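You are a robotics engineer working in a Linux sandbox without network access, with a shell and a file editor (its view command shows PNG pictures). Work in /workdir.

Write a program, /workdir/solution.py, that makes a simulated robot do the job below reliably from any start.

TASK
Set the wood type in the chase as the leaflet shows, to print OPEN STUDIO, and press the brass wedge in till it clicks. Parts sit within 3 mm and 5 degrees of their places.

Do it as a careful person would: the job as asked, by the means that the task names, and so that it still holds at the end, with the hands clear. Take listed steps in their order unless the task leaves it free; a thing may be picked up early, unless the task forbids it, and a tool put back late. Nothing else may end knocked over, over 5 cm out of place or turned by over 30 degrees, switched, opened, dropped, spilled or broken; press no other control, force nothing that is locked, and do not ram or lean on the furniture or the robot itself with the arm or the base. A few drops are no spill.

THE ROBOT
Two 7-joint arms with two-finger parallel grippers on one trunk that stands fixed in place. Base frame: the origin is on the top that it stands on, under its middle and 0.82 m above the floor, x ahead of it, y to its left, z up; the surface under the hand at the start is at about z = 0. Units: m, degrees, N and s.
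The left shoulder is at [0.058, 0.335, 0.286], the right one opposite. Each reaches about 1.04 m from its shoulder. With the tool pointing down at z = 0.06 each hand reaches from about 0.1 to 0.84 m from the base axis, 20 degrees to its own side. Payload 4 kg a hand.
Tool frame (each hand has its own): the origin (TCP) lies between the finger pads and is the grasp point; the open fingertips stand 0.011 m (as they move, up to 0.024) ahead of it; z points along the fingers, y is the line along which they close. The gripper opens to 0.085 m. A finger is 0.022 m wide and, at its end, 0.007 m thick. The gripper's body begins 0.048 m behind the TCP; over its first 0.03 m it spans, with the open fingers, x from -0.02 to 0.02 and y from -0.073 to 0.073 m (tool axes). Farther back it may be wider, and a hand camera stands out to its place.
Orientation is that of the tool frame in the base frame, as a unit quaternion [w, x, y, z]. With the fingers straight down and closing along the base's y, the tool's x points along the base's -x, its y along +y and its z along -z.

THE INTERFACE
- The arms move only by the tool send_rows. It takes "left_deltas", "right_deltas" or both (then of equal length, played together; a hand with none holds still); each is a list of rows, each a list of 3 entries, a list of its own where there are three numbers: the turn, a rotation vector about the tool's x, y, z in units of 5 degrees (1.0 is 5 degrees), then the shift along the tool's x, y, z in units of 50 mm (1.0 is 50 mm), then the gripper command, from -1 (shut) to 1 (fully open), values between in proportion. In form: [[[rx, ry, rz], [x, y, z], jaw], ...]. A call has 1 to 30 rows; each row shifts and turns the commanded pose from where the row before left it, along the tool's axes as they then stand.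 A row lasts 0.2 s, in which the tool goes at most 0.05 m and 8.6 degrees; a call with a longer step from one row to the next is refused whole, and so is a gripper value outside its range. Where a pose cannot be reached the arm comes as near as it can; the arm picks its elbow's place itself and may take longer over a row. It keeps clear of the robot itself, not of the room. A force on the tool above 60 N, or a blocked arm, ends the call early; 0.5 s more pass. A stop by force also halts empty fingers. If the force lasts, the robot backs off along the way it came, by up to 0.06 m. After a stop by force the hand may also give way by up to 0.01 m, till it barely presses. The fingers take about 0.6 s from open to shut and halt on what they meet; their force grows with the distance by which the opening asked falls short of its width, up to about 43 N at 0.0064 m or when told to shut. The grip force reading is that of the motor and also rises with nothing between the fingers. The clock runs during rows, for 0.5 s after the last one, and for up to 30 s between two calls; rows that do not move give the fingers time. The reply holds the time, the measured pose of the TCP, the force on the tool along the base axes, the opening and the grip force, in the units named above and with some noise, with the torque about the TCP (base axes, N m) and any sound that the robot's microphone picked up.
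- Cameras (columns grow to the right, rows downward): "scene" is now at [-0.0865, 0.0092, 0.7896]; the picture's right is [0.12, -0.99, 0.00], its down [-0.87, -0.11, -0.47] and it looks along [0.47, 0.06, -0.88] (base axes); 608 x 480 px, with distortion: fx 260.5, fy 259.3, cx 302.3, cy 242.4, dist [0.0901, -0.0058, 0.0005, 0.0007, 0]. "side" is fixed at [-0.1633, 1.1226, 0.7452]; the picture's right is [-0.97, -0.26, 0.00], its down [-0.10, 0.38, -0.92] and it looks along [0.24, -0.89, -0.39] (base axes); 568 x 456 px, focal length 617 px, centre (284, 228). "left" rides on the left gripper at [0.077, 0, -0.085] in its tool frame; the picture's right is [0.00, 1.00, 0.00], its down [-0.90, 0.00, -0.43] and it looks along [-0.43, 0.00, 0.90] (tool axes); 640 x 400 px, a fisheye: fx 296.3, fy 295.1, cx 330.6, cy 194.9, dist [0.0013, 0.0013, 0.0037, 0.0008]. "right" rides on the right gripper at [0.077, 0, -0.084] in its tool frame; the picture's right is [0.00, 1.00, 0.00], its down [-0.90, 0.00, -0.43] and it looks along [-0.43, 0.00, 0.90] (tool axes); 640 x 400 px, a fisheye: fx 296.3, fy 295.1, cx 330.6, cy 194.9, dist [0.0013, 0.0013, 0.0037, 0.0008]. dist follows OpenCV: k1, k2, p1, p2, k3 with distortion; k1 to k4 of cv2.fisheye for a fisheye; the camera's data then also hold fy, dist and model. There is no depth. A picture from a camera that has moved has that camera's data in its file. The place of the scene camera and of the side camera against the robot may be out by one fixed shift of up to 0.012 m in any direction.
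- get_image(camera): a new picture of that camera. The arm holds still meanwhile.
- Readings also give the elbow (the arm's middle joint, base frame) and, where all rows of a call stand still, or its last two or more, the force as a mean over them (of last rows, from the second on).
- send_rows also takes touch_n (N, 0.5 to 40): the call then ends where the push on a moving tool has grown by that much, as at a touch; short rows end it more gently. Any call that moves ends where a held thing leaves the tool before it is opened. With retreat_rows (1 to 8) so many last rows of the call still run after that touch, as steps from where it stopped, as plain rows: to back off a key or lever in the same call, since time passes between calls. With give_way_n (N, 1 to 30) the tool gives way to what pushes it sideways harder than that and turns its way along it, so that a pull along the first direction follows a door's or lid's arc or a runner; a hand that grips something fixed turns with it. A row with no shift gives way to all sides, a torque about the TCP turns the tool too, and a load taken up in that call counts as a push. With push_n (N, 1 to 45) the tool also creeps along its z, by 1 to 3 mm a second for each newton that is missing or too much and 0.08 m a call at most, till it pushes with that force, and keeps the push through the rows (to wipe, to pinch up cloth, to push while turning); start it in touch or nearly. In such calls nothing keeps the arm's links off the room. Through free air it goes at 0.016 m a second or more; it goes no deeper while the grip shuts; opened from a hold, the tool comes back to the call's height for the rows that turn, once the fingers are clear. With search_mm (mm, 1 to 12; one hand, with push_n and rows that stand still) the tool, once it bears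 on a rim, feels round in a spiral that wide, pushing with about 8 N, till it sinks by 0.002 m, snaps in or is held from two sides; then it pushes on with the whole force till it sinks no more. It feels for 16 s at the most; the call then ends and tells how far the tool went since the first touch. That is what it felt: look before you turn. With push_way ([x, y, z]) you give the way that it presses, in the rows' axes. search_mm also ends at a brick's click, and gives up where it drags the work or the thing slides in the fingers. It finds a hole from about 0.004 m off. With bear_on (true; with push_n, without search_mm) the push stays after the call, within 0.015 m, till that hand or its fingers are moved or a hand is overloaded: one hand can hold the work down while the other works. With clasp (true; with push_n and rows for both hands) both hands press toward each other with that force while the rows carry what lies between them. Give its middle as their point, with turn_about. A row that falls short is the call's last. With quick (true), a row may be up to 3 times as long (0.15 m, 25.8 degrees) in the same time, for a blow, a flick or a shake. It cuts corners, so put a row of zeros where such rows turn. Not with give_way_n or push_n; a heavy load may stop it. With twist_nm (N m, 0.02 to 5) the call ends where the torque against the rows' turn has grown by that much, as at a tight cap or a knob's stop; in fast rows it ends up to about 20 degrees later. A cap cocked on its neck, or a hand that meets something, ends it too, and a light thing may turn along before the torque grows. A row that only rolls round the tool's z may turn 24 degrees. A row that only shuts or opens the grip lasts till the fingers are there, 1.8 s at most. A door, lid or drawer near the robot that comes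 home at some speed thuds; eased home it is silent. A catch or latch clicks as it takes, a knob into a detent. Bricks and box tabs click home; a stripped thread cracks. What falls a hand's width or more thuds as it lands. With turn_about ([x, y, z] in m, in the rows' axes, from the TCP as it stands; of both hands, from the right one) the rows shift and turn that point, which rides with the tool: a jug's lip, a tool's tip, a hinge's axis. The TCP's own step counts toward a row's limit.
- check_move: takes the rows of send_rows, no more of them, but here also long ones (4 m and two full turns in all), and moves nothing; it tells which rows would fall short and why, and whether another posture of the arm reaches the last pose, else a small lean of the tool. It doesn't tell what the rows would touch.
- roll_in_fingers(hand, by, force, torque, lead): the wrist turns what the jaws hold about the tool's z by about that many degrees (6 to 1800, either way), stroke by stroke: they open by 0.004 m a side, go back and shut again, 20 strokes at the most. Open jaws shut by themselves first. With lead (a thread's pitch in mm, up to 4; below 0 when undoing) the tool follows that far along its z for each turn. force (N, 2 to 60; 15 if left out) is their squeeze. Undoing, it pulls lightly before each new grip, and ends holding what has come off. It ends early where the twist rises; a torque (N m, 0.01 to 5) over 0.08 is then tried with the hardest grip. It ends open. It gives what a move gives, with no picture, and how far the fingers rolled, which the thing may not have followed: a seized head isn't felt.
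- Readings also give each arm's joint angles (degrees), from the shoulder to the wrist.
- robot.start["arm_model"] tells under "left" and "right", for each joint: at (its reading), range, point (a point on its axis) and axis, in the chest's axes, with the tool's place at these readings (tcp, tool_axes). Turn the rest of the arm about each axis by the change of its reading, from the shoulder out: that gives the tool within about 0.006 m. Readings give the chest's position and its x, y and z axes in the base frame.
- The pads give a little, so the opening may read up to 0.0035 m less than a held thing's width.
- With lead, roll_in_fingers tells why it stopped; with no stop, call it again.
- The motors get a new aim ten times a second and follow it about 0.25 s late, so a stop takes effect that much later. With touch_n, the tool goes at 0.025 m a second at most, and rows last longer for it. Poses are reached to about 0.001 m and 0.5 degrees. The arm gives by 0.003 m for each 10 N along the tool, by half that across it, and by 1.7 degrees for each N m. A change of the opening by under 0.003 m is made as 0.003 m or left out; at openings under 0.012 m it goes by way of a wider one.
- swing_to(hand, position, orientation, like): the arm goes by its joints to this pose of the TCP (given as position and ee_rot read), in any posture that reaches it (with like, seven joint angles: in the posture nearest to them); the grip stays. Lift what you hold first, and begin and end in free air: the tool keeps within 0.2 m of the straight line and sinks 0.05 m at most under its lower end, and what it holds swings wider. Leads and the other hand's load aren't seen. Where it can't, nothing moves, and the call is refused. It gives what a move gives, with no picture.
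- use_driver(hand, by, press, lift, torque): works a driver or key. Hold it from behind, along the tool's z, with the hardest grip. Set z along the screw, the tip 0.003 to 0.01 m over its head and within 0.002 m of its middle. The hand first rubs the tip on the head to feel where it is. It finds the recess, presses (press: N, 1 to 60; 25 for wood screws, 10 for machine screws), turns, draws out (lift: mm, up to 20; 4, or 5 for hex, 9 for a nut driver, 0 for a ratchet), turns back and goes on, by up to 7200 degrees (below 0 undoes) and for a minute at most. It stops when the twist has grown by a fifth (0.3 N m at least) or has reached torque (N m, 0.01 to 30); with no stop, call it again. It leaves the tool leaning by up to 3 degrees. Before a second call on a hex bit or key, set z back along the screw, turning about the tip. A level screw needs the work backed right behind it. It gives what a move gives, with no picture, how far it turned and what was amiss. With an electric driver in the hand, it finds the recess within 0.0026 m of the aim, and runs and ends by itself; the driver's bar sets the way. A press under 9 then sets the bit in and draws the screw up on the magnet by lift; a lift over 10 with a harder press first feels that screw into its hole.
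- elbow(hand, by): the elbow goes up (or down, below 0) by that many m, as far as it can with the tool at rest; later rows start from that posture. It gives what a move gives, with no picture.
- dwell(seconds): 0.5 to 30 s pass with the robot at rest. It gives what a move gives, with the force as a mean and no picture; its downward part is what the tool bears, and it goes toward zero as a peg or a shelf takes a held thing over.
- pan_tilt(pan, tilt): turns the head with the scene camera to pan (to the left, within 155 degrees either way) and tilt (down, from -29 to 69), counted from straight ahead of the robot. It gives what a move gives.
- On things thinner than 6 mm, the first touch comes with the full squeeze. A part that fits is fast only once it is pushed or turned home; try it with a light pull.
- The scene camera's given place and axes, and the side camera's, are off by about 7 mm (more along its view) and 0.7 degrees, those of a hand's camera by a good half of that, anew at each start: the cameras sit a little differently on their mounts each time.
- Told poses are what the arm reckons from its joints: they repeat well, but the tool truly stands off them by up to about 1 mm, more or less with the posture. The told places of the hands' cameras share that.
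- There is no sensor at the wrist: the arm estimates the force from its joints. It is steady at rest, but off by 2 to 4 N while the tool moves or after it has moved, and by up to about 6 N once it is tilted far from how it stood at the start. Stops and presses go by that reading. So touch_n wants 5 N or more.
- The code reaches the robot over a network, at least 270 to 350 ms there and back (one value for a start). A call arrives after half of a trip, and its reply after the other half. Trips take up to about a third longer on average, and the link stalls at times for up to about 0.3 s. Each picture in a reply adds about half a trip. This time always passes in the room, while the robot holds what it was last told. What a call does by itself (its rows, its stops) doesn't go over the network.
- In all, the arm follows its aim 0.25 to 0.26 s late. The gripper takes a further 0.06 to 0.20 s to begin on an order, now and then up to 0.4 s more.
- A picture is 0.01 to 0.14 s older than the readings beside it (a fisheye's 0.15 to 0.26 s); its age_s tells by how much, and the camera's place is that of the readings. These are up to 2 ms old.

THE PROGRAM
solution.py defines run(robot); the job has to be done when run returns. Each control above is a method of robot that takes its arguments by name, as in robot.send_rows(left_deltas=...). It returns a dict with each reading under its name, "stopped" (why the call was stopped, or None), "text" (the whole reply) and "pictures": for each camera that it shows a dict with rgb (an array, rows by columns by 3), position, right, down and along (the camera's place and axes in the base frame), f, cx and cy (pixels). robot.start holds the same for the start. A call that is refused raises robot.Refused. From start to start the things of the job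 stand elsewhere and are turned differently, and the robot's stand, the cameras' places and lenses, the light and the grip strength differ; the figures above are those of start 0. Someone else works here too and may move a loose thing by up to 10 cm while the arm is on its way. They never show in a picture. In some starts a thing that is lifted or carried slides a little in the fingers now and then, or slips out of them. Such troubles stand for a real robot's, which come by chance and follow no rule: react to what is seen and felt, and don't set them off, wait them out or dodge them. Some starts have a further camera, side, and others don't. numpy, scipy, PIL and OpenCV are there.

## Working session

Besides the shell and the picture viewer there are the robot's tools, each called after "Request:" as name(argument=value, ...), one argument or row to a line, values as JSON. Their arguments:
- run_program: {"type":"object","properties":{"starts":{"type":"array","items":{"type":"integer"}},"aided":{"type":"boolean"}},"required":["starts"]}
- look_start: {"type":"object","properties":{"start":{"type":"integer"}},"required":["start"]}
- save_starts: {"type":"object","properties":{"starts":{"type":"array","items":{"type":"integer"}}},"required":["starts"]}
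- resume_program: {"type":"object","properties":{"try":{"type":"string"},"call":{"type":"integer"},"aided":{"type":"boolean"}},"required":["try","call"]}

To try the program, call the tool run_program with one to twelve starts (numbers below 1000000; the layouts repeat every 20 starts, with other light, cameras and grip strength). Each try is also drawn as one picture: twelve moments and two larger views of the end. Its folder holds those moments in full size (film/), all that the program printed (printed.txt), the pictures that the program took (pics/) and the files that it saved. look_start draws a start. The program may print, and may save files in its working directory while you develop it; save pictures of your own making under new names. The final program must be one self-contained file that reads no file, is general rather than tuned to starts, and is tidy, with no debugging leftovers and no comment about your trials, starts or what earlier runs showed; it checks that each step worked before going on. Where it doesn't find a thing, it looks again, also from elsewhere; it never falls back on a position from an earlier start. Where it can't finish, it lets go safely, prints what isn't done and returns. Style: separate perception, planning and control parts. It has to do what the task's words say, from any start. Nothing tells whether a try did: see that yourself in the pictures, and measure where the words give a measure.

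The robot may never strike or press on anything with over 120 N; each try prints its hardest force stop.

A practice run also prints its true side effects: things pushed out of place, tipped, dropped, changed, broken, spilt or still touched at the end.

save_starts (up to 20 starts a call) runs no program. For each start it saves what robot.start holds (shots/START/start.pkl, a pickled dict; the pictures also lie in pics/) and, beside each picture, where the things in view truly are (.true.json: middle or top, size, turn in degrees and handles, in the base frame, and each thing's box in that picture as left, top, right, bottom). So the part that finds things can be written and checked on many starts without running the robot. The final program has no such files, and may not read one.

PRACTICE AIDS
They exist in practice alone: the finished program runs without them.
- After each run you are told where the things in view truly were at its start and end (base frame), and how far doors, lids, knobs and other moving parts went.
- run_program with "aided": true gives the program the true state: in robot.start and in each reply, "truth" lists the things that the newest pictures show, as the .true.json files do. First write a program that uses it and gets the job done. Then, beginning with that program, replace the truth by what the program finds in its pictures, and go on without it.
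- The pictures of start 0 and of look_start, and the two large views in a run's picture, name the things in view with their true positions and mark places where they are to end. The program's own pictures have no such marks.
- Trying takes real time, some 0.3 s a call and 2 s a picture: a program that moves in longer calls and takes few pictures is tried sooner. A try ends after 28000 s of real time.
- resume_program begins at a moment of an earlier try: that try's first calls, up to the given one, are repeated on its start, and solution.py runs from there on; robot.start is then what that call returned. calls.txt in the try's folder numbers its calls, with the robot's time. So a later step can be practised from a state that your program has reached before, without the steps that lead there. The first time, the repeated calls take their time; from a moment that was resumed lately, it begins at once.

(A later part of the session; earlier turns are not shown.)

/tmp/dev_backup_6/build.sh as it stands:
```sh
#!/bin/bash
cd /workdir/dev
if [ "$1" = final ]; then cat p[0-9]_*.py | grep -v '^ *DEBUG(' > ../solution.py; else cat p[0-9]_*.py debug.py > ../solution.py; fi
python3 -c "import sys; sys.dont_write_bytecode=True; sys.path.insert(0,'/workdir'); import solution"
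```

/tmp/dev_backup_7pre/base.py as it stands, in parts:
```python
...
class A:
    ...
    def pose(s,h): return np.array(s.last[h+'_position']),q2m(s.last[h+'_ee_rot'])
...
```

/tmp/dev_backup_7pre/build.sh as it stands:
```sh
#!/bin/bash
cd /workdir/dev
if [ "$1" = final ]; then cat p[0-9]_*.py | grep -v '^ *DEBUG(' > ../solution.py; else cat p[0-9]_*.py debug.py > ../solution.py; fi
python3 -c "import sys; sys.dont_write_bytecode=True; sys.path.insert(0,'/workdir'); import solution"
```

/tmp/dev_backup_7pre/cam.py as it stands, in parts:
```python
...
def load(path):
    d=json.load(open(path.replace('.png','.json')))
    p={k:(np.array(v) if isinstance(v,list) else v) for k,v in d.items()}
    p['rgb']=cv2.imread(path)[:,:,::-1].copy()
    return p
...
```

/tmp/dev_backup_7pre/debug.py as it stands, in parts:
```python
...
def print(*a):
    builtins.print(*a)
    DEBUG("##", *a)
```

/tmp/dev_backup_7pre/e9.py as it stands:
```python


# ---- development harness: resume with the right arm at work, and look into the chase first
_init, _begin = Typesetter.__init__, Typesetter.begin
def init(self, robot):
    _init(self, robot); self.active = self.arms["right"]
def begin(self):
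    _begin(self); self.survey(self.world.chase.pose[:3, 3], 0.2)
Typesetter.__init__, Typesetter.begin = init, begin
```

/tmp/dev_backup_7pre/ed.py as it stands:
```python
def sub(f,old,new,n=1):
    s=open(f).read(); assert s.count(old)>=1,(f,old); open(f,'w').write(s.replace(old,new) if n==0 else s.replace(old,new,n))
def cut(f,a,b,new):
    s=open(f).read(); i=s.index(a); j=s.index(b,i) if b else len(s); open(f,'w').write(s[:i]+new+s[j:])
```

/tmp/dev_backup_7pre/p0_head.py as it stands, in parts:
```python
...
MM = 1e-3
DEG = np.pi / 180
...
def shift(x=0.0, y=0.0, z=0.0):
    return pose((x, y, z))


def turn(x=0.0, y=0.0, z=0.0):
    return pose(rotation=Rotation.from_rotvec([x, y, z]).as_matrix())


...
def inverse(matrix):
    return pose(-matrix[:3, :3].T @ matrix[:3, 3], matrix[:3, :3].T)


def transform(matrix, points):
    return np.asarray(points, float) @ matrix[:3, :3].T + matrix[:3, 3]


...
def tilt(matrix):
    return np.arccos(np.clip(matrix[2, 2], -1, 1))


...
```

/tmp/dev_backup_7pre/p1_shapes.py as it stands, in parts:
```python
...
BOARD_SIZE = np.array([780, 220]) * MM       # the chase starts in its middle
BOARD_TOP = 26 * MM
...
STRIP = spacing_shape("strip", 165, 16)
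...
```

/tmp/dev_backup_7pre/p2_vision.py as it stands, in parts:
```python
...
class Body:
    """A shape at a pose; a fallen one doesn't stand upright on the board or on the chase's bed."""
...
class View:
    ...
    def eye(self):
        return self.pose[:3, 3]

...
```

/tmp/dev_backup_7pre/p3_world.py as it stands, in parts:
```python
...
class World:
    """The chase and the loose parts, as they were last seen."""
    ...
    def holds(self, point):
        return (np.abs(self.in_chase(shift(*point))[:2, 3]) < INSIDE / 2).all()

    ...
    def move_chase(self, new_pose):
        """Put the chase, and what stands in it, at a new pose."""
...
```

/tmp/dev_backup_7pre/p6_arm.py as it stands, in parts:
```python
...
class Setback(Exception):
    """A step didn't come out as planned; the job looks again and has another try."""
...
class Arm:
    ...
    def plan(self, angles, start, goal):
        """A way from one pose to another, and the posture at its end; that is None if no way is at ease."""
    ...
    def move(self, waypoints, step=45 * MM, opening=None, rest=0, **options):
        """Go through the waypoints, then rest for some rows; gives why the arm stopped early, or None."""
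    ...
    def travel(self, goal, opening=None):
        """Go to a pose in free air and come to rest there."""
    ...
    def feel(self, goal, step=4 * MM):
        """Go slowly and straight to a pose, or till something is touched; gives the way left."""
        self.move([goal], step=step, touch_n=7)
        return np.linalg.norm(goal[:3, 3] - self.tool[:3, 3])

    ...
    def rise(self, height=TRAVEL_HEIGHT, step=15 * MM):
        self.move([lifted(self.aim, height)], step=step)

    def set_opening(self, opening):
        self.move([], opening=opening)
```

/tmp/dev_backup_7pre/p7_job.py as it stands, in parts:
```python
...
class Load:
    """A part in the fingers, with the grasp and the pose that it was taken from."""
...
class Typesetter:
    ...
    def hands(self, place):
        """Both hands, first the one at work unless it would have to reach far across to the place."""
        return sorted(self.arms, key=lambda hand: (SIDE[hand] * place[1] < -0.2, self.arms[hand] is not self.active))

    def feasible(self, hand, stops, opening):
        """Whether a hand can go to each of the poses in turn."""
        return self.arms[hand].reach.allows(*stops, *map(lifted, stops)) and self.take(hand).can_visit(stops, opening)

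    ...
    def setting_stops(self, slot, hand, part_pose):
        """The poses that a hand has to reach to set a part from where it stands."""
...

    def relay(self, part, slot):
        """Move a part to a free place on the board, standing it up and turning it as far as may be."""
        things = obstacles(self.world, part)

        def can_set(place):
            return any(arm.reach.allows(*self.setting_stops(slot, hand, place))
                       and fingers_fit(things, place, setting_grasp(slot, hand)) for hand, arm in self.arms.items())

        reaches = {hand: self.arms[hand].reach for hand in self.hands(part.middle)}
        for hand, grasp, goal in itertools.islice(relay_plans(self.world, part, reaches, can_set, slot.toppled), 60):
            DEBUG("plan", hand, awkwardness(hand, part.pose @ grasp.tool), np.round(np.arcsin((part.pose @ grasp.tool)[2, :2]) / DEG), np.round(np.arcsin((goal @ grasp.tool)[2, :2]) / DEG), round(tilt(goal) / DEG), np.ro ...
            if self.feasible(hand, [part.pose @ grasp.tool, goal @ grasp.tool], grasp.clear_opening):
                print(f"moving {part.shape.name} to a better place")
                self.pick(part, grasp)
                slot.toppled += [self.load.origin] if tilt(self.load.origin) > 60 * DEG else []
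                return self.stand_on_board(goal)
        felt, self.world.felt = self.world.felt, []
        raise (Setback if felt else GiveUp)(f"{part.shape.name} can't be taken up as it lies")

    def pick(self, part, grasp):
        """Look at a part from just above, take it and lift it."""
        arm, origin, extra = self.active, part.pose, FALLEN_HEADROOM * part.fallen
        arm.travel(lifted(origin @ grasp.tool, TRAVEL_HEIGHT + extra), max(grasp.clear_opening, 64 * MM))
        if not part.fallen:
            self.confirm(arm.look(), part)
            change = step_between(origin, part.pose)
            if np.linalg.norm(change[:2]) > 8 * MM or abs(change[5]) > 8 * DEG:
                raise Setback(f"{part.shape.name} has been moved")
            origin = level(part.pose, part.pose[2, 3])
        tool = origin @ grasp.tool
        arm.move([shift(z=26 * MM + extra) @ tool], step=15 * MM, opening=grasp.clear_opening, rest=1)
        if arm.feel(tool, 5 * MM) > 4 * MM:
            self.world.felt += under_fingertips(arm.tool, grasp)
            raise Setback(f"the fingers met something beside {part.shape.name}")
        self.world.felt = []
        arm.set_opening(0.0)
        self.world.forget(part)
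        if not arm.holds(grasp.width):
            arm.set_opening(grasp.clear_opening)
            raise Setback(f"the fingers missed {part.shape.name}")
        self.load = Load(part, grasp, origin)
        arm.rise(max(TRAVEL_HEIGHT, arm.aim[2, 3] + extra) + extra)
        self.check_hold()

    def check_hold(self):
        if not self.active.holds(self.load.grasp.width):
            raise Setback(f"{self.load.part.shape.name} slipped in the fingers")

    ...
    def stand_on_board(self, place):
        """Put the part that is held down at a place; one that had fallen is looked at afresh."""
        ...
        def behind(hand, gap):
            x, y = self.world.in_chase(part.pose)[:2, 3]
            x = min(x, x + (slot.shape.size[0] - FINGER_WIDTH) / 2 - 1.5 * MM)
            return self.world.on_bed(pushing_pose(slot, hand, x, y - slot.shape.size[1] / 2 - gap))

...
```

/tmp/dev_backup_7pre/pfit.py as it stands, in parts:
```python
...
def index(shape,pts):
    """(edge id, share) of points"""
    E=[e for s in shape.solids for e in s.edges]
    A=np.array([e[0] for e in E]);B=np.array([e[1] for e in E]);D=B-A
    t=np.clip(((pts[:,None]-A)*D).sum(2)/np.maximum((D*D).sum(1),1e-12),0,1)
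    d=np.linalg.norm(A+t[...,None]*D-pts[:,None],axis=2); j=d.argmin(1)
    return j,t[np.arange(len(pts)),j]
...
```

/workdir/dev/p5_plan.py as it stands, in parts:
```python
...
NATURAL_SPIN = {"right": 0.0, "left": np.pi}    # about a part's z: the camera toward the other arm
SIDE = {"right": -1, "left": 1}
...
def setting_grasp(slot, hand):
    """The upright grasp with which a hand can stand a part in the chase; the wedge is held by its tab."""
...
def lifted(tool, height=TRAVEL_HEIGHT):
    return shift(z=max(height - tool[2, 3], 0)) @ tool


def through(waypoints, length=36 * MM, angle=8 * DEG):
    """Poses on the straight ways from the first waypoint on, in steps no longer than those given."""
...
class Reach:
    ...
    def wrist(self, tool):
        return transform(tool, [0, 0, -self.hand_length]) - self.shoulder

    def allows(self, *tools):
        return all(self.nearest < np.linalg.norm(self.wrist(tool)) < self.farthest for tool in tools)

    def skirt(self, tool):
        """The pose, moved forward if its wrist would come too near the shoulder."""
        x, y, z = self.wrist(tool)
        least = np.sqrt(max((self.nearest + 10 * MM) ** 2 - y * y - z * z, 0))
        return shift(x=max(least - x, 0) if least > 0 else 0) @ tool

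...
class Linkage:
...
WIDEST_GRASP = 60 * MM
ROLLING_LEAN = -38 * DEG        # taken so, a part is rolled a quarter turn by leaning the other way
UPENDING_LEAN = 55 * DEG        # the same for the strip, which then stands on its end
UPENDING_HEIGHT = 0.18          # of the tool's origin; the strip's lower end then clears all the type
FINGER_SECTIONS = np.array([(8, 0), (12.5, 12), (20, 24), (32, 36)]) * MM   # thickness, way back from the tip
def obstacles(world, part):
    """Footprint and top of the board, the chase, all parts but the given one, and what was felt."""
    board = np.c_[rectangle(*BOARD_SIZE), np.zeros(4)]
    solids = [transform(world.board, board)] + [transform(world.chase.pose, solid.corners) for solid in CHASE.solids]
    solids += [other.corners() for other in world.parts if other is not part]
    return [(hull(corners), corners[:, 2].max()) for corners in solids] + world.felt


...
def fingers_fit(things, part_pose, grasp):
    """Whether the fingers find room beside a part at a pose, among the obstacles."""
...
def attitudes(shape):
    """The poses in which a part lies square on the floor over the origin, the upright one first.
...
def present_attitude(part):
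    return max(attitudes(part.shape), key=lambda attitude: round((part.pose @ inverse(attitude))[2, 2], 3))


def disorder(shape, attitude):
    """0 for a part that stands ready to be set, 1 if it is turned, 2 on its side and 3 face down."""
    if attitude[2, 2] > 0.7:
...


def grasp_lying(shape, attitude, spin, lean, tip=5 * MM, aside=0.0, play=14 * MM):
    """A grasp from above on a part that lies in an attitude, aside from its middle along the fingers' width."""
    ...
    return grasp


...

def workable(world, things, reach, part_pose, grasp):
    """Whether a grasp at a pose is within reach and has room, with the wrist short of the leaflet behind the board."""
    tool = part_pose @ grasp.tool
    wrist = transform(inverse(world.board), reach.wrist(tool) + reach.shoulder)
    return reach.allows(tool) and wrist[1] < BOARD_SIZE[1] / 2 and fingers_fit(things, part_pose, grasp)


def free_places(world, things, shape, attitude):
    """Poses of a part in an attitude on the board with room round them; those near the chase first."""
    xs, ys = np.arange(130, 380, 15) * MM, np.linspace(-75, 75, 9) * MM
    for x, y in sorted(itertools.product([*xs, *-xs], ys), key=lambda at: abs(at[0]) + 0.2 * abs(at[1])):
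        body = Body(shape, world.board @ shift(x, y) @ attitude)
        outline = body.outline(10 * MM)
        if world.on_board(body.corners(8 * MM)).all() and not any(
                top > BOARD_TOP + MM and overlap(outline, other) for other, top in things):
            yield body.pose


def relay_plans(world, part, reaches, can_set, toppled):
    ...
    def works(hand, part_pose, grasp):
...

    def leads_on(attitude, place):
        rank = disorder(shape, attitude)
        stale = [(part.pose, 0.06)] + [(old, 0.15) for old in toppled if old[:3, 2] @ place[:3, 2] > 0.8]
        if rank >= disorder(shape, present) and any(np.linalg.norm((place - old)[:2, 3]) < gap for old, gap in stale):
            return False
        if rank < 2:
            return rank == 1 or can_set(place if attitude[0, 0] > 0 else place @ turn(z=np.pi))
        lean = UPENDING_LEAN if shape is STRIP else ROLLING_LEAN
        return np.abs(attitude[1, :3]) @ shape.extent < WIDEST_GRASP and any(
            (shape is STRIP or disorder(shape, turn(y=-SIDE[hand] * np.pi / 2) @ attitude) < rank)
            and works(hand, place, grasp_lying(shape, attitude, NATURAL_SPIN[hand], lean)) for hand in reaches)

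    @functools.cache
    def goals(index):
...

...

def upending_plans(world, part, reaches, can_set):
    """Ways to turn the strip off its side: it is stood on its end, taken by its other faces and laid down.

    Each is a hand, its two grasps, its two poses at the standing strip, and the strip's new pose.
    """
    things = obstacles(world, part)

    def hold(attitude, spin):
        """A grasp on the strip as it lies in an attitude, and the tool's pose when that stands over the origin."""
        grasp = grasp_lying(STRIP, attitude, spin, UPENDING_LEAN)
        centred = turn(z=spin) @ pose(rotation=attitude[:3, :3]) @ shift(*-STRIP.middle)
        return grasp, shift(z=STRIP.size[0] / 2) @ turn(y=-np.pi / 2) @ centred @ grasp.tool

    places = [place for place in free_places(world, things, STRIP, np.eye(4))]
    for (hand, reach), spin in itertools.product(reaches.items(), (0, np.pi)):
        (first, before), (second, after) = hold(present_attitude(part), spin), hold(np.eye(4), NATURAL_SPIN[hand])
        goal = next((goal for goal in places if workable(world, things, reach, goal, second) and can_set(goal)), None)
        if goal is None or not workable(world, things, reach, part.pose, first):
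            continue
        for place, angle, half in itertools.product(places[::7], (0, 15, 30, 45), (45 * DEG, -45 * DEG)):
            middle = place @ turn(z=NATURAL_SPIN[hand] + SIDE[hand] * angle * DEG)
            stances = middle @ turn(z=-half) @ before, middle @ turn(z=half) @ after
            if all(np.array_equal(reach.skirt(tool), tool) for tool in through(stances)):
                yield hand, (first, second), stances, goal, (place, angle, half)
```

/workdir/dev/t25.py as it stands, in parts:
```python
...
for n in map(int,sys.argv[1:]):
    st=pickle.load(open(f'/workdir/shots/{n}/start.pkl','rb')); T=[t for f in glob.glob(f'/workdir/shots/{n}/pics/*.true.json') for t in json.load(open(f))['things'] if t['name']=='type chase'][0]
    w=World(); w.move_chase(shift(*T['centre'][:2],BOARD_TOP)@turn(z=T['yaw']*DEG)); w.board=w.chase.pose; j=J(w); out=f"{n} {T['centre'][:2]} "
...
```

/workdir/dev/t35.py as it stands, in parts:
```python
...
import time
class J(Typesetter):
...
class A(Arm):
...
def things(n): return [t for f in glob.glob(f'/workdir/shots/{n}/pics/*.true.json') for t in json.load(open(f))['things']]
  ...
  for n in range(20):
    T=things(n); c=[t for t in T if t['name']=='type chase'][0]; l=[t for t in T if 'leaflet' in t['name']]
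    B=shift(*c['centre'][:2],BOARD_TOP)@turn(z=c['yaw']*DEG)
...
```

```bash
cd /workdir/dev; cat > t36.py <<'EOF'
from t35 import *
for n in map(int,sys.argv[1:]):
    st=pickle.load(open(f'/workdir/shots/{n}/start.pkl','rb')); c=[t for t in things(n) if t['name']=='type chase'][0]
    w=World(); w.move_chase(shift(*c['centre'][:2],BOARD_TOP)@turn(z=c['yaw']*DEG)); w.board=w.chase.pose
    for hand in ('right','left'):
        a=A(st,hand); print(n,c['centre'][:2],hand)
        side=attitudes(STRIP)[[round(x[2,2]) == 0 and x[0,0]>0 for x in attitudes(STRIP)].index(True)]
        def hold(attitude, spin):
            grasp = grasp_lying(STRIP, attitude, spin, UPENDING_LEAN)
            centred = turn(z=spin) @ pose(rotation=attitude[:3, :3]) @ shift(*-STRIP.middle)
            return grasp, shift(z=STRIP.size[0] / 2) @ turn(y=-np.pi / 2) @ centred @ grasp.tool
        (g1,b),(g2,af)=hold(side,NATURAL_SPIN[hand]),hold(np.eye(4),NATURAL_SPIN[hand])
        def chain(stops,q=a.q,s=a.aim):
            for k,g in enumerate(stops):
                if not a.reach.allows(g): return 'r'
                way,q=a.plan(q,s,g); s=g
                if q is None: return str(k)
            return '+'
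        print('  pick ',''.join(chain([w.board@shift(x,0)@side@g1.tool]) for x in (-.3,-.25,-.2,.2,.25,.3)))
        for y in (-0.075,0):
          out=''
          for x in (-.3,-.2,-.14,.14,.2,.3):
            out+=f' {x}:'
            for angle in (-20,0,20,45,70):
                m=w.board@shift(x,y)@turn(z=NATURAL_SPIN[hand]+SIDE[hand]*angle*DEG)
                s=m@turn(z=-45*DEG)@b, m@turn(z=45*DEG)@af
                ws=np.array([a.reach.wrist(t)+a.reach.shoulder for t in s])
                if not all(np.array_equal(a.reach.skirt(t),t) for t in through(s)): out+='s'; continue
                if transform(inverse(w.board),ws)[:,1].max()>0.11: out+='L'; continue
                out+=chain([lifted(s[0],0.18),s[0],s[1],lifted(s[1],0.18)])
          print('  ',y,out,flush=True)
EOF
time python3 -B t36.py 12 3 8 0
```

```text
12 [0.3, 0.088] right
  pick  000000
   -0.075  -0.3:rrrLr -0.2:rrrLr -0.14:rrrLr 0.14:+++L+ 0.2:+++L+ 0.3:s++L+
   0  -0.3:rLLLL -0.2:rLLLL -0.14:rLLLL 0.14:+LLLL 0.2:+LLLL 0.3:sLLLL
12 [0.3, 0.088] left
  pick  ++++++
   -0.075  -0.3:ssss+ -0.2:ss+L+ -0.14:s++L+ 0.14:++0L+ 0.2:220L0 0.3:r0rLr
   0  -0.3:sssLL -0.2:ssLLL -0.14:sLLLL 0.14:3LLLL 0.2:2LLLL 0.3:rLLLL
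3 [0.298, -0.072] right
  pick  000000
   -0.075  -0.3:rrrLr -0.2:+++L+ -0.14:+++L+ 0.14:s++L+ 0.2:ss+L+ 0.3:ssss+
   0  -0.3:rLLLL -0.2:rLLLL -0.14:+LLLL 0.14:sLLLL 0.2:ssLLL 0.3:sssLL
3 [0.298, -0.072] left
  pick  +rr+++
   -0.075  -0.3:s++L+ -0.2:+++L+ -0.14:+++L+ 0.14:r0rLr 0.2:rrrLr 0.3:rrrLr
   0  -0.3:sLLLL -0.2:+LLLL -0.14:+LLLL 0.14:rLLLL 0.2:rLLLL 0.3:rLLLL
8 [0.255, 0.131] right
  pick  000rrr
   -0.075  -0.3:rrrLr -0.2:rrrLr -0.14:rrrLr 0.14:+++L+ 0.2:+++L+ 0.3:+++L+
   0  -0.3:rLLLL -0.2:rLLLL -0.14:rLLLL 0.14:+LLLL 0.2:+LLLL 0.3:+LLLL
8 [0.255, 0.131] left
  pick  +++r++
   -0.075  -0.3:sssss -0.2:sssL+ -0.14:ss+L+ 0.14:+++L+ 0.2:+++L+ 0.3:200Lr
   0  -0.3:sssLL -0.2:sssLL -0.14:ssLLL 0.14:+LLLL 0.2:3LLLL 0.3:rLLLL
0 [0.29, -0.013] right
  pick  000000
   -0.075  -0.3:rrrLr -0.2:rr2Lr -0.14:+++L+ 0.14:+++L+ 0.2:s++L+ 0.3:sssL+
   0  -0.3:rLLLL -0.2:rLLLL -0.14:rLLLL 0.14:+LLLL 0.2:sLLLL 0.3:ssLLL
0 [0.29, -0.013] left
  pick  ++++++
   -0.075  -0.3:ss+L+ -0.2:r++L+ -0.14:+++L+ 0.14:200Lr 0.2:r0rLr 0.3:rrrLr
   0  -0.3:ssLLL -0.2:+LLLL -0.14:+LLLL 0.14:rLLLL 0.2:rLLLL 0.3:rLLLL
real	1m5.430s
user	1m5.415s
sys	0m0.059s
```

```bash
cd /workdir/dev; cat > t36.py <<'EOF'
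from t35 import *
LEAN=float(sys.argv[1])*DEG
for n in map(int,sys.argv[2:]):
    st=pickle.load(open(f'/workdir/shots/{n}/start.pkl','rb')); c=[t for t in things(n) if t['name']=='type chase'][0]
    w=World(); w.move_chase(shift(*c['centre'][:2],BOARD_TOP)@turn(z=c['yaw']*DEG)); w.board=w.chase.pose
    for hand,flip in itertools.product(('right','left'),(0,np.pi)):
        a=A(st,hand)
        side=attitudes(STRIP)[[round(x[2,2]) == 0 and x[0,0]>0 for x in attitudes(STRIP)].index(True)]
        g1=grasp_lying(STRIP, side, NATURAL_SPIN[hand]+flip, LEAN)
        def chain(stops,q=a.q,s=a.aim):
            for k,g in enumerate(stops):
                if not a.reach.allows(g): return 'r'
                way,q=a.plan(q,s,g); s=g
                if q is None: return str(k)
            return '+'
        print(n,c['centre'][:2],hand,round(flip),'  pick ',*[''.join(chain([w.board@shift(x,y)@side@g1.tool]) for x in (-.3,-.21,.21,.3)) for y in (-0.07,0,0.07)],flush=True)
EOF
for l in 55 45 -38; do (python3 -B t36.py $l 12 3 8 > /tmp/o$l.txt &) ; done; sleep 75; tail -n 20 /tmp/o55.txt /tmp/o45.txt /tmp/o-38.txt; nproc
```

```text
==> /tmp/o55.txt <==
12 [0.3, 0.088] right 0   pick  00r0 0000 00+0
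12 [0.3, 0.088] right 3   pick  rr++ rr++ rr++
12 [0.3, 0.088] left 0   pick  ++r+ ++++ ++++
12 [0.3, 0.088] left 3   pick  ++rr ++rr 00rr
3 [0.298, -0.072] right 0   pick  0000 0000 0000
3 [0.298, -0.072] right 3   pick  rr++ rr++ rr++
3 [0.298, -0.072] left 0   pick  rr++ +r++ ++++
3 [0.298, -0.072] left 3   pick  ++rr +0rr 00rr
8 [0.255, 0.131] right 0   pick  ++rr 00rr 00r0
8 [0.255, 0.131] right 3   pick  rr++ rr++ rr++
8 [0.255, 0.131] left 0   pick  ++r+ ++r+ ++++
8 [0.255, 0.131] left 3   pick  r+0r ++rr ++rr

==> /tmp/o45.txt <==
12 [0.3, 0.088] right 0   pick  00rr 000+ 00++
12 [0.3, 0.088] right 3   pick  rr++ rr++ rr++
12 [0.3, 0.088] left 0   pick  +r++ ++++ ++++
12 [0.3, 0.088] left 3   pick  r+0r ++rr ++rr
3 [0.298, -0.072] right 0   pick  +000 0000 0000
3 [0.298, -0.072] right 3   pick  rr++ rr++ rr+0
3 [0.298, -0.072] left 0   pick  rr++ rr++ ++++
3 [0.298, -0.072] left 3   pick  ++rr ++rr ++rr
8 [0.255, 0.131] right 0   pick  ++rr 00rr 00r0
8 [0.255, 0.131] right 3   pick  rr++ rr++ rr++
8 [0.255, 0.131] left 0   pick  ++r+ ++++ ++++
8 [0.255, 0.131] left 3   pick  r+0r r+0r ++0r

==> /tmp/o-38.txt <==
12 [0.3, 0.088] right 0   pick  rr++ rr++ rr++
12 [0.3, 0.088] right 3   pick  0+rr +00+ +00+
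12 [0.3, 0.088] left 0   pick  r+0r ++0r ++rr
12 [0.3, 0.088] left 3   pick  +r++ ++++ ++++
3 [0.298, -0.072] right 0   pick  r++r r+++ rr++
3 [0.298, -0.072] right 3   pick  ++r0 00+0 00+0
3 [0.298, -0.072] left 0   pick  ++rr ++rr ++rr
3 [0.298, -0.072] left 3   pick  rr++ rr++ ++++
8 [0.255, 0.131] right 0   pick  rr++ rr++ rr++
8 [0.255, 0.131] right 3   pick  ++rr ++rr ++rr
8 [0.255, 0.131] left 0   pick  rr+0 r++r ++0r
8 [0.255, 0.131] left 3   pick  ++r+ ++++ ++++
2
```

```bash
cd /workdir/dev; python3 -B - <<'EOF'
from ed import *
f='p5_plan.py'
cut(f,'def workable(','def free_places(','''def short_of_leaflet(world, reach, tool):
    """Whether the wrist stays over the board or before it; the leaflet stands just behind."""
    return transform(inverse(world.board), reach.wrist(tool) + reach.shoulder)[1] < BOARD_SIZE[1] / 2


def workable(world, things, reach, part_pose, grasp):
    """Whether a grasp on a part at a pose is within reach and has room."""
    tool = part_pose @ grasp.tool
    return reach.allows(tool) and short_of_leaflet(world, reach, tool) and fingers_fit(things, part_pose, grasp)


''')
sub(f,'''        lean = UPENDING_LEAN if shape is STRIP else ROLLING_LEAN
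        return np.abs(attitude[1, :3]) @ shape.extent < WIDEST_GRASP and any(
            (shape is STRIP or disorder(shape, turn(y=-SIDE[hand] * np.pi / 2) @ attitude) < rank)
            and works(hand, place, grasp_lying(shape, attitude, NATURAL_SPIN[hand], lean)) for hand in reaches)
''','''        if np.abs(attitude[1, :3]) @ shape.extent > WIDEST_GRASP:
            return False
        if shape is STRIP:
            return any(works(hand, place, grasp_lying(shape, attitude, np.pi, UPENDING_LEAN)) for hand in reaches)
        return any(disorder(shape, turn(y=-SIDE[hand] * np.pi / 2) @ attitude) < rank
                   and works(hand, place, grasp_lying(shape, attitude, NATURAL_SPIN[hand], ROLLING_LEAN))
                   for hand in reaches)
''')
cut(f,'def upending_plans(',None,'''def upending_grasp(attitude, spin):
    """A grasp on the strip as it lies in an attitude, and the tool's pose once it stands on end over the origin."""
    grasp = grasp_lying(STRIP, attitude, spin, UPENDING_LEAN)
    centred = turn(z=spin) @ pose(rotation=attitude[:3, :3]) @ shift(*-STRIP.middle)
    return grasp, shift(z=STRIP.size[0] / 2) @ turn(y=-np.pi / 2) @ centred @ grasp.tool


def upending_plans(world, part, reaches, can_set):
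    """Ways to turn the strip off its side: it is stood on its end, taken by its other faces and laid down.

    Each is a hand, its two grasps, its two poses at the standing strip, and the strip's new pose.
    """
    things = obstacles(world, part)
    places = [place for place in free_places(world, things, STRIP, np.eye(4)) if can_set(place)]

    def plans(hand, reach, first, before):
        spin = np.pi * ((part.pose @ first.tool)[:3, 2] @ world.board[:3, 0] > 0)
        second, after = upending_grasp(np.eye(4), spin)
        for place, angle in itertools.product(places[::4], np.array([0, 20, -20]) * DEG + spin):
            stances = place @ turn(z=angle - np.pi / 4) @ before, place @ turn(z=angle + np.pi / 4) @ after
            if workable(world, things, reach, place, second) and all(
                    short_of_leaflet(world, reach, tool) and reach.allows(tool) and (reach.skirt(tool) == tool).all()
                    for tool in through(stances)):
                yield hand, (first, second), stances, place

    for (hand, reach), spin in itertools.product(reaches.items(), (0, np.pi)):
        first, before = upending_grasp(present_attitude(part), spin)
        if workable(world, things, reach, part.pose, first):
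            yield from itertools.islice(plans(hand, reach, first, before), 10)
''')
f='p7_job.py'
cut(f,'    def relay(self, part, slot):','        for hand, grasp, goal in itertools.islice(relay_plans','''    def relay(self, part, slot):
        """Move a part to a free place on the board, standing it up and turning it as far as may be."""
        things = obstacles(self.world, part)

        def can_set(place):
            return any(arm.reach.allows(*self.setting_stops(slot, hand, place))
                       and fingers_fit(things, place, setting_grasp(slot, hand)) for hand, arm in self.arms.items())

        reaches = {hand: self.arms[hand].reach for hand in self.hands(part.middle)}
        if part.shape is STRIP and tilt(part.pose) > 45 * DEG:
            for hand, grasps, stances, goal in upending_plans(self.world, part, reaches, can_set):
                low = [part.pose @ grasps[0].tool, *stances, goal @ grasps[1].tool]
                high = [lifted(tool, UPENDING_HEIGHT) for tool in low]
                if self.feasible(hand, [low[0], *high[:2], *stances, *high[2:], low[3]], UPENDING_OPENING):
                    return self.upend(part, grasps, stances, goal)
''')
sub(f,'''    def pick(self, part, grasp):''','''    def upend(self, part, grasps, stances, goal):
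        """Stand the strip on its end, go a quarter round it, take it again and lay it down."""
        arm = self.active
        print("turning strip off its side")
        self.pick(part, grasps[0])
        arm.rise(UPENDING_HEIGHT)
        arm.travel(lifted(stances[0], UPENDING_HEIGHT))
        self.check_hold()
        standing = arm.feel(shift(z=-10 * MM) @ stances[0], 3 * MM) < 20 * MM
        if standing and arm.holds(grasps[0].width):
            arm.move([shift(z=0.5 * MM) @ arm.tool], opening=0.0, rest=1)
            arm.set_opening(UPENDING_OPENING)
            self.load = None
            arm.travel(stances[1])
            arm.set_opening(0.0)
            self.load = Load(part, grasps[1], goal)
        arm.rise(UPENDING_HEIGHT)
        if not standing:
            raise Setback("strip met something on the board")
        self.check_hold()
        self.stand_on_board(goal)

    def pick(self, part, grasp):''')
sub('p5_plan.py','''UPENDING_HEIGHT = 0.18 ''','''UPENDING_OPENING = 55 * MM
UPENDING_HEIGHT = 0.18 ''')
EOF
./build.sh
cat > t37.py <<'EOF'
from t35 import *
rng=np.random.default_rng(1)
for n in map(int,sys.argv[1:]):
    st=pickle.load(open(f'/workdir/shots/{n}/start.pkl','rb')); c=[t for t in things(n) if t['name']=='type chase'][0]
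    w=World(); w.move_chase(shift(*c['centre'][:2],BOARD_TOP)@turn(z=c['yaw']*DEG)); w.board=w.chase.pose; j=J(w)
    arms={h:A(st,h) for h in ('right','left')}; slot=j.slots[5]
    side=attitudes(STRIP)[[round(x[2,2]) == 0 and x[0,0]>0 for x in attitudes(STRIP)].index(True)]
    for x,y,h in ((0.22,0,0),(0.28,0.05,15),(0.24,-0.04,-20)):
        part=Body(STRIP,w.board@shift(x,y)@turn(z=h*DEG)@side,fallen=True); w.parts=[part]; th=obstacles(w,part)
        can_set=lambda place: any(a.reach.allows(*j.setting_stops(slot,hd,place)) and fingers_fit(th,place,setting_grasp(slot,hd)) for hd,a in arms.items())
        out=''; t0=time.time()
        for hand,grasps,stances,goal in upending_plans(w,part,{k:a.reach for k,a in arms.items()},can_set):
            a=arms[hand]
            low = [part.pose @ grasps[0].tool, *stances, goal @ grasps[1].tool]; high = [lifted(tool, UPENDING_HEIGHT) for tool in low]
            q,s,r=a.q,a.aim,'+'
            for k,g in enumerate([low[0], *high[:2], *stances, *high[2:], low[3]]):
                if not a.reach.allows(g): r='r'; break
                way,q=a.plan(q,s,g); s=g
                if q is None: r=str(k); break
            out+=hand[0]+r+' '
            if r=='+': out+=str(np.round((inverse(w.board)@goal)[:2,3],3)); break
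        print(n,c['centre'][:2],(x,y,h),out,round(time.time()-t0),flush=True)
EOF
python3 -B t37.py 0 3 8 > /tmp/a.txt & python3 -B t37.py 9 12 17 > /tmp/b.txt; wait; cat /tmp/a.txt /tmp/b.txt
```

```text
0 [0.29, -0.013] (0.22, 0, 0) r0 r0 l+ [-0.22 -0.04] 1
0 [0.29, -0.013] (0.28, 0.05, 15) l+ [-0.22 -0.04] 1
0 [0.29, -0.013] (0.24, -0.04, -20) l+ [-0.22 -0.04] 1
3 [0.298, -0.072] (0.22, 0, 0) r0 r0 r0 r0 r0 r0 r0 r0 lr  3
3 [0.298, -0.072] (0.28, 0.05, 15) lr  1
3 [0.298, -0.072] (0.24, -0.04, -20) r0 r0 r0 r0 r0 r0 r0 r0 lr  3
8 [0.255, 0.131] (0.22, 0, 0)  0
8 [0.255, 0.131] (0.28, 0.05, 15) l4 l4  1
8 [0.255, 0.131] (0.24, -0.04, -20) l0 l0 l0 l4 l4  8
9 [0.252, 0.097] (0.22, 0, 0) l4 l4 l2 l4 l2 l2 l4  5
9 [0.252, 0.097] (0.28, 0.05, 15) l4 l4 l2 l4 l2 l2 l4  4
9 [0.252, 0.097] (0.24, -0.04, -20) l4 l4 l2 l4 l2 l2 l4  5
12 [0.3, 0.088] (0.22, 0, 0) r0 r0 r0 r0 r0 r0 r0 r0 l2 l2 l4 l2 l2 l4  8
12 [0.3, 0.088] (0.28, 0.05, 15) l2 l2 l4 l2 l2 l4  3
12 [0.3, 0.088] (0.24, -0.04, -20) l1 l1 l1 l1 l1 l1  2
17 [0.31, -0.013] (0.22, 0, 0) r0 r0 r0 r0 r0 l+ [-0.22 -0.04] 3
17 [0.31, -0.013] (0.28, 0.05, 15) l+ [-0.22 -0.04] 1
17 [0.31, -0.013] (0.24, -0.04, -20) l+ [-0.22 -0.04] 1
```

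```bash
cd /workdir/dev; python3 -B - <<'EOF'
from ed import *
f='p5_plan.py'
sub(f,'''np.array([0, 20, -20]) * DEG + spin):''','''np.array([0, 20, -20]) * DEG + NATURAL_SPIN[hand]):''')
EOF
./build.sh; python3 -B t37.py 0 3 8 > /tmp/a.txt & python3 -B t37.py 9 12 17 > /tmp/b.txt; wait; cat /tmp/a.txt /tmp/b.txt
```

```text
0 [0.29, -0.013] (0.22, 0, 0) r0 r0 r+ [ 0.23 -0.06] 1
0 [0.29, -0.013] (0.28, 0.05, 15) r+ [ 0.23 -0.06] 1
0 [0.29, -0.013] (0.24, -0.04, -20) r+ [ 0.23 -0.06] 1
3 [0.298, -0.072] (0.22, 0, 0) r0 r0 r0 r0 r0 r0 r0 r0 lr  3
3 [0.298, -0.072] (0.28, 0.05, 15) lr  1
3 [0.298, -0.072] (0.24, -0.04, -20) r0 r0 r0 r0 r0 r0 r0 r0 lr  3
8 [0.255, 0.131] (0.22, 0, 0) r+ [0.22 0.  ] 0
8 [0.255, 0.131] (0.28, 0.05, 15) r+ [0.22 0.  ] 1
8 [0.255, 0.131] (0.24, -0.04, -20) r+ [0.22 0.  ] 0
9 [0.252, 0.097] (0.22, 0, 0) r+ [0.22 0.  ] 0
9 [0.252, 0.097] (0.28, 0.05, 15) r+ [0.22 0.  ] 1
9 [0.252, 0.097] (0.24, -0.04, -20) r+ [0.22 0.  ] 0
12 [0.3, 0.088] (0.22, 0, 0) r0 r0 r0 r0 r0 r0 r0 r0 r+ [0.22 0.  ] 4
12 [0.3, 0.088] (0.28, 0.05, 15) r1 r1 r1 r1 r1 r1 r1 r1 r1 r1 l2 l2 l4 l2 l2 l4  9
12 [0.3, 0.088] (0.24, -0.04, -20) r+ [0.22 0.  ] 0
17 [0.31, -0.013] (0.22, 0, 0) r0 r0 r0 r0 r0 r+ [ 0.23 -0.02] 2
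17 [0.31, -0.013] (0.28, 0.05, 15) r+ [ 0.23 -0.02] 1
17 [0.31, -0.013] (0.24, -0.04, -20) r+ [ 0.23 -0.02] 0
```

```bash
cd /workdir/dev; python3 -B - <<'EOF'
from ed import *
f='p5_plan.py'
cut(f,'''        for place, angle in itertools.product(places[::4]''','''    for (hand, reach), spin in itertools.product(reaches.items(), (0, np.pi)):''','''        goals = [place for place in places if workable(world, things, reach, place, second)]
        for goal, x, angle in itertools.product(goals[::4], (0, -0.07, 0.07), (0, 20 * DEG)):
            foot = goal @ shift(x) @ turn(z=NATURAL_SPIN[hand] + SIDE[hand] * angle)
            stances = foot @ turn(z=-np.pi / 4) @ before, foot @ turn(z=np.pi / 4) @ after
            if all(short_of_leaflet(world, reach, tool) and reach.allows(tool) and (reach.skirt(tool) == tool).all()
                   for tool in through(stances)):
                yield hand, (first, second), stances, goal

''')
EOF
./build.sh; python3 -B t37.py 0 3 8 > /tmp/a.txt & python3 -B t37.py 9 12 17 > /tmp/b.txt; wait; cat /tmp/a.txt /tmp/b.txt; cat p[0-9]_*.py debug.py e9.py > ../solution.py; sed -n 488,494p ../runs/032_start52/calls.txt | cut -c1-150
```

```text
0 [0.29, -0.013] (0.22, 0, 0) r0 r0 r0 r0 r+ [ 0.23 -0.04] 2
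0 [0.29, -0.013] (0.28, 0.05, 15) r+ [ 0.23 -0.04] 1
0 [0.29, -0.013] (0.24, -0.04, -20) r+ [ 0.23 -0.04] 1
3 [0.298, -0.072] (0.22, 0, 0) r0 r0 r0 r0 r0 r0 r0 r0 r0 r0 r+ [ 0.23 -0.07] 4
3 [0.298, -0.072] (0.28, 0.05, 15) r+ [ 0.23 -0.07] 1
3 [0.298, -0.072] (0.24, -0.04, -20) r0 r0 r0 r0 r0 r0 r0 r0 r0 r0 r+ [ 0.23 -0.07] 3
8 [0.255, 0.131] (0.22, 0, 0) r+ [ 0.23 -0.04] 1
8 [0.255, 0.131] (0.28, 0.05, 15) r+ [ 0.23 -0.04] 1
8 [0.255, 0.131] (0.24, -0.04, -20) r+ [ 0.23 -0.04] 1
9 [0.252, 0.097] (0.22, 0, 0) r+ [ 0.23 -0.04] 0
9 [0.252, 0.097] (0.28, 0.05, 15) r+ [ 0.23 -0.04] 1
9 [0.252, 0.097] (0.24, -0.04, -20) r+ [ 0.23 -0.04] 0
12 [0.3, 0.088] (0.22, 0, 0) r0 r0 r0 r0 r0 r0 r0 r0 r0 r0 r+ [ 0.23 -0.04] 4
12 [0.3, 0.088] (0.28, 0.05, 15) r1 r1 r1 r1 r1 r1 r1 r1 r1 r1 l+ [-0.22 -0.04] 6
12 [0.3, 0.088] (0.24, -0.04, -20) r+ [ 0.23 -0.04] 0
17 [0.31, -0.013] (0.22, 0, 0) r0 r0 r+ [ 0.23 -0.04] 1
17 [0.31, -0.013] (0.28, 0.05, 15) r+ [ 0.23 -0.04] 1
17 [0.31, -0.013] (0.24, -0.04, -20) r+ [ 0.23 -0.04] 0
488 917.3 s get_image
489 917.9 s check_move
490 920.2 s send_rows
491 920.6 s get_image
492 937.0 s send_rows
493 938.9 s elbow
494 941.0 s send_rows
```

Request:
resume_program(
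  try="032_start52",
  call=491,
)

```text
start 52: the program ran to its end; ended at 1614 s after 398 calls; force stops 0; side effects: none; picture: runs/033_start52/film.png
truly, at the start (base frame, m): type chase middle [0.3, 0.088, 0.034], turned -87.0 degrees; letter o block middle [0.289, 0.308, 0.038], turned -87.0 degrees; letter p block middle [0.354, 0.441, 0.038], turned -87.0 degrees; letter e block middle [0.22, 0.239, 0.038], turned -87.0 degrees; letter n block middle [0.285, 0.373, 0.038], turned -87.0 degrees; letter s block middle [0.21, 0.434, 0.038], turned -87.0 degrees; letter t block middle [0.364, 0.247, 0.038], turned -87.0 degrees; letter u block middle [0.357, 0.377, 0.038], turned -87.0 degrees; letter d block middle [0.213, 0.369, 0.038], turned -87.0 degrees; letter i block middle [0.292, 0.243, 0.038], turned -87.0 degrees; letter o block middle [0.217, 0.304, 0.038], turned -87.0 degrees; end spacer middle [0.379, -0.083, 0.036], turned -87.0 degrees; spacing strip middle [0.308, -0.172, 0.036], turned -87.0 degrees; locking wedge middle [0.243, -0.175, 0.037], turned -87.0 degrees; type setting leaflet middle [0.53, -0.08, 0.143], turned -93.0 degrees; type board middle [0.3, 0.088, 0.013], turned -87.0 degrees
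truly, at the end (base frame, m): type chase middle [0.3, 0.088, 0.034], turned -87.0 degrees; letter o block middle [0.343, 0.022, 0.042], turned -87.0 degrees; letter p block middle [0.341, 0.052, 0.042], turned -87.0 degrees; letter e block middle [0.339, 0.082, 0.042], turned -87.0 degrees; letter n block middle [0.338, 0.112, 0.042], turned -87.0 degrees; letter s block middle [0.287, 0.019, 0.042], turned -87.0 degrees; letter t block middle [0.285, 0.049, 0.042], turned -87.0 degrees; letter u block middle [0.283, 0.079, 0.042], turned -87.0 degrees; letter d block middle [0.282, 0.109, 0.042], turned -87.0 degrees; letter i block middle [0.281, 0.131, 0.042], turned -87.0 degrees; letter o block middle [0.279, 0.154, 0.042], turned -87.0 degrees; end spacer middle [0.336, 0.149, 0.04], turned -87.0 degrees; spacing strip middle [0.311, 0.089, 0.04], turned -87.0 degrees; locking wedge middle [0.252, 0.085, 0.042], turned -87.0 degrees; paint tube middle [0.238, 0.592, 0.011], turned 91.0 degrees; tube cap middle [0.238, 0.521, 0.021], turned 91.0 degrees
truly, parts that move: hair dryer power switch turns from 0 (shut) to 50 (open) degrees: -0 at the start, -0 to -0 on the way, -0 at the end
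O is set
P is set
E is set
N is set
spacer is set
another try: the fingers missed strip
strip lies tilted by 90 degrees
moving strip to a better place
another try: strip slipped in the fingers
strip has slipped out of the fingers
strip is set
moving S to a better place
S is set
T is set
U is set
moving D to a better place
D is set
I is set
O is set
OPEN STUDIO is set and the wedge has clicked home
```

```bash
cd /workdir/runs/033_start52; n=$(grep -n "fingers missed" debug.txt | head -1 | cut -d: -f1); sed -n "$((n-12)),$((n+75))p" debug.txt | cut -c1-175 | grep -v "^refit\|^hit.* r0.00"
```

```text
move 1040.5 r [333.6, -170.1, 105.3] e[-0.6, 0.4, 0.3] F[0.8, 1.1, -0.2] w64.4    J[-11, 33, -56, 126, 41, 43, 19] E[0.28, -0.38, 0.64]
check right every row is in reach
move 1043.0 r [367.5, -224.3, 125.3] e[1.2, -0.4, 0.2] F[-0.3, 1.3, 1.0] w64.4    J[-24, 32, -60, 123, 39, 47, 33] E[0.25, -0.43, 0.65]
hit strip [332.9 -168.6 26.3] yaw -87.50 tilt 0.1 s0.96 ncc0.00 r1.04
hit strip [333.3 -176.6 26.4] yaw 92.50 tilt 0.1 s0.90 ncc0.77 r0.90
move 1045.2 r [334.0, -169.9, 105.3] e[0.1, 0.4, 0.2] F[1.7, 0.5, -0.6] w64.4    J[-10, 32, -55, 126, 41, 42, 20] E[0.28, -0.38, 0.64]
move 1046.6 r [332.4, -168.4, 81.6] e[-0.5, 0.2, -0.0] F[0.0, 1.3, -0.3] w30.4    J[-7, 35, -52, 127, 46, 39, 14] E[0.3, -0.37, 0.63]
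move 1048.7 r [332.1, -169.0, 55.7] e[-0.8, -0.4, 0.1] F[-0.4, 1.0, 0.0] w30.4 {'touch_n': 7}   J[-3, 38, -47, 129, 52, 35, 10] E[0.32, -0.35, 0.62]
move 1050.0 r [332.3, -168.9, 56.1] e[-0.6, -0.3, 0.5] F[-0.3, 1.1, 0.7] w18.9    J[-3, 38, -47, 129, 52, 35, 10] E[0.31, -0.35, 0.62]
move 1051.4 r [332.3, -168.9, 56.0] e[-0.6, -0.3, 0.4] F[-0.2, 1.1, 0.3] w29.7    J[-3, 38, -47, 129, 52, 35, 10] E[0.31, -0.35, 0.62]
## another try: the fingers missed strip
move 1053.4 r [332.7, -169.1, 127.6] e[-0.2, -0.5, 0.6] F[0.3, 2.3, -0.7] w29.7    J[-13, 30, -60, 124, 37, 46, 22] E[0.26, -0.39, 0.65]
check right every row is in reach
move 1055.6 r [331.7, -153.7, 220.5] e[-0.6, 0.2, 0.5] F[0.9, 1.5, 1.2] w85.1    J[-22, 22, -71, 113, 24, 62, 30] E[0.2, -0.4, 0.68]
hit wedge [242.9 -174.9 25.6] yaw -87.07 tilt 0.0 s0.49 ncc0.00 r0.57
hit wedge [243.0 -174.5 26.0] yaw 92.93 tilt 0.0 s0.50 ncc0.88 r0.50
check right every row is in reach
move 1061.1 r [319.7, -163.3, 209.5] e[0.6, -0.5, -0.5] F[-0.4, 1.8, -0.3] w85.1    J[-28, 36, -90, 117, 39, 68, 76] E[0.27, -0.45, 0.63]
check right every row is in reach
move 1065.1 r [332.5, -154.3, 230.5] e[-0.2, -0.2, 0.5] F[-1.4, 2.1, -0.1] w85.1    J[-23, 21, -72, 112, 22, 63, 32] E[0.19, -0.4, 0.68]
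check right every row is in reach
move 1069.2 r [346.6, -162.7, 210.3] e[0.3, 0.1, 0.3] F[-0.3, 1.1, 0.2] w85.1    J[-11, 17, -51, 114, 15, 57, -21] E[0.17, -0.36, 0.69]
box 3 [ 331.8 -171.5   34. ] 0.69 0.71
relief [(90, 0), (90, 0), (90, 0), (90, 0)]
check right every row is in reach
move 1089.8 r [332.7, -89.9, 149.7] e[0.0, 0.2, -0.3] F[1.0, 1.0, 0.0] w85.1    J[10, 26, -42, 114, 23, 48, -55] E[0.24, -0.31, 0.67]
check right every row is in reach
move 1092.9 r [342.6, -161.2, 149.8] e[0.2, -0.3, -0.2] F[-0.3, 2.6, 0.8] w85.1    J[-9, 25, -53, 120, 27, 48, -15] E[0.23, -0.37, 0.67]
check right every row is in reach
move 1097.4 r [320.9, -160.8, 150.0] e[-0.3, 0.1, -0.0] F[0.0, 0.5, -0.6] w85.1    J[-21, 39, -79, 123, 46, 59, 51] E[0.3, -0.43, 0.62]
check right every row is in reach
move 1100.3 r [328.9, -101.7, 150.1] e[-0.4, 0.2, 0.1] F[0.2, 1.0, 0.5] w85.1    J[-9, 46, -80, 116, 51, 66, 70] E[0.35, -0.39, 0.58]
move 1102.1 r [329.7, -102.0, 149.8] e[0.4, -0.1, -0.2] F[0.2, 0.2, 1.8] w85.1 elbow 0.057   J[-5, 34, -65, 116, 39, 55, 84] E[0.29, -0.36, 0.64]
move 1103.3 r [331.2, -90.1, 149.7] e[0.3, 0.0, -0.3] F[-0.3, 0.1, 1.2] w85.1    J[-3, 36, -66, 114, 40, 57, 87] E[0.3, -0.35, 0.63]
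box 4 [ 332. -171.   34.] 0.74 0.74
relief [(90, 0), (90, 0), (90, 0), (90, 0)]
## strip lies tilted by 90 degrees
plan right 0.1688282009625027 [-0.  0.] [-0.  0.] 90 [ 282. -119.   34.]
check right every row is in reach
## moving strip to a better place
move 1114.8 r [332.1, -171.0, 127.4] e[0.1, 0.0, 0.4] F[0.5, 1.4, 0.5] w64.4    J[-4, 24, -45, 124, 26, 41, 35] E[0.23, -0.35, 0.67]
move 1116.2 r [332.2, -171.1, 101.4] e[0.2, -0.1, -0.9] F[0.2, 0.8, 0.5] w33.3    J[-1, 27, -41, 126, 30, 37, 31] E[0.25, -0.34, 0.66]
move 1119.0 r [332.1, -171.1, 53.9] e[0.1, -0.1, -0.4] F[0.8, 2.4, 1.5] w33.3 {'touch_n': 7}   J[6, 33, -32, 130, 39, 27, 23] E[0.28, -0.31, 0.64]
move 1120.4 r [332.1, -171.1, 53.6] e[0.1, -0.1, -0.7] F[0.9, 2.6, 1.2] w18.9    J[7, 33, -32, 130, 39, 27, 23] E[0.28, -0.31, 0.64]
move 1122.3 r [331.8, -171.4, 126.6] e[-0.2, -0.4, -0.4] F[-1.5, 1.7, -1.2] w0.0  stopped in row 5 (right hand): the held thing left the tool; the commanded pose is now the me
## another try: strip slipped in the fingers
move 1123.4 r [331.8, -171.4, 126.5] e[0.0, 0.0, -0.5] F[-1.7, 1.8, -1.2] w0.0    J[-4, 24, -44, 125, 26, 40, 35] E[0.22, -0.35, 0.67]
## strip has slipped out of the fingers
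check right every row is in reach
move 1126.5 r [318.0, -164.7, 210.4] e[-0.2, 0.4, 0.4] F[0.8, -0.1, 0.0] w84.7    J[-26, 21, -74, 117, 24, 58, 95] E[0.19, -0.4, 0.68]
check right every row is in reach
move 1130.7 r [331.2, -156.4, 230.6] e[-0.6, -0.0, 0.6] F[0.5, 1.9, -0.2] w84.7    J[-13, 14, -54, 113, 13, 60, 43] E[0.15, -0.36, 0.7]
check right every row is in reach
move 1134.1 r [331.6, -156.5, 230.3] e[0.1, -0.1, 0.0] F[1.5, 1.1, -0.3] w84.7 elbow -0.046   J[-27, 31, -86, 112, 34, 69, 18] E[0.24, -0.44, 0.65]
move 1137.2 r [345.7, -164.8, 210.0] e[0.3, 0.3, 0.0] F[-0.5, 2.8, 0.8] w84.7    J[-20, 21, -64, 114, 22, 59, -29] E[0.2, -0.39, 0.68]
box 3 [ 330.  -171.3   35.5] 0.68 0.69
hit strip [330.3 -171.5 25.7] yaw -87.58 tilt 0.1 s1.00 ncc0.00 r1.08
hit strip [330.3 -171.5 25.7] yaw 92.42 tilt 0.1 s1.00 ncc0.86 r1.00
check right every row is in reach
move 1158.5 r [330.6, -170.9, 104.7] e[0.3, 0.6, -0.3] F[0.0, 1.7, 1.6] w64.0    J[-17, 40, -69, 126, 51, 50, 7] E[0.31, -0.42, 0.61]
hit strip [330.0 -171.0 25.7] yaw -87.58 tilt 0.1 s0.95 ncc0.00 r1.03
hit strip [330.0 -170.9 25.9] yaw 92.42 tilt 0.1 s0.93 ncc0.94 r0.93
move 1160.6 r [330.6, -171.1, 81.1] e[0.6, -0.1, 0.0] F[1.0, 1.4, 0.3] w30.1    J[-14, 42, -64, 128, 56, 47, 4] E[0.33, -0.4, 0.6]
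move 1162.7 r [330.0, -171.2, 55.2] e[-0.0, -0.2, 0.1] F[-0.1, 1.3, -0.2] w30.1 {'touch_n': 7}   J[-10, 44, -59, 129, 62, 43, 0] E[0.34, -0.39, 0.59]
move 1164.2 r [330.2, -171.4, 55.4] e[0.2, -0.4, 0.3] F[-0.3, 1.6, -0.4] w16.1    J[-10, 44, -59, 129, 62, 43, 0] E[0.34, -0.39, 0.59]
move 1165.9 r [330.3, -171.3, 105.7] e[0.3, -0.3, 0.7] F[-1.0, 1.8, -1.5] w16.1    J[-17, 40, -69, 126, 51, 50, 8] E[0.31, -0.42, 0.61]
move 1168.6 r [293.4, 87.8, 105.2] e[0.1, -0.0, 0.2] F[-0.1, 1.1, 0.2] w16.1    J[28, 51, -59, 95, 49, 62, -8] E[0.35, -0.19, 0.56]
held strip [-0.8, -0.1, -0.0, 0.0, 0.1, -0.0] s1.00 #0
chase [299.1 87.3 26.2] yaw -87.13 tilt 0.0 s0.77
move 1170.8 r [293.5, 86.3, 91.2] e[0.3, -0.4, -0.4] F[0.2, 1.3, 0.2] w16.1    J[28, 52, -58, 96, 50, 61, -9] E[0.35, -0.18, 0.55]
move 1172.6 r [293.5, 86.2, 74.9] e[0.3, -0.5, 0.3] F[0.2, 1.2, 0.0] w16.1 {'touch_n': 7}   J[28, 54, -57, 97, 52, 60, -10] E[0.36, -0.18, 0.54]
move 1174.3 r [293.3, 86.5, 59.9] e[0.1, -0.2, 0.7] F[-0.3, 2.6, 0.0] w16.1 {'touch_n': 7}   J[29, 55, -56, 98, 53, 58, -11] E[0.36, -0.17, 0.53]
move 1176.0 r [293.3, 86.0, 59.6] e[0.1, -0.7, 0.4] F[-0.1, -0.2, -0.9] w18.9    J[29, 55, -56, 97, 53, 58, -11] E[0.36, -0.17, 0.53]
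```

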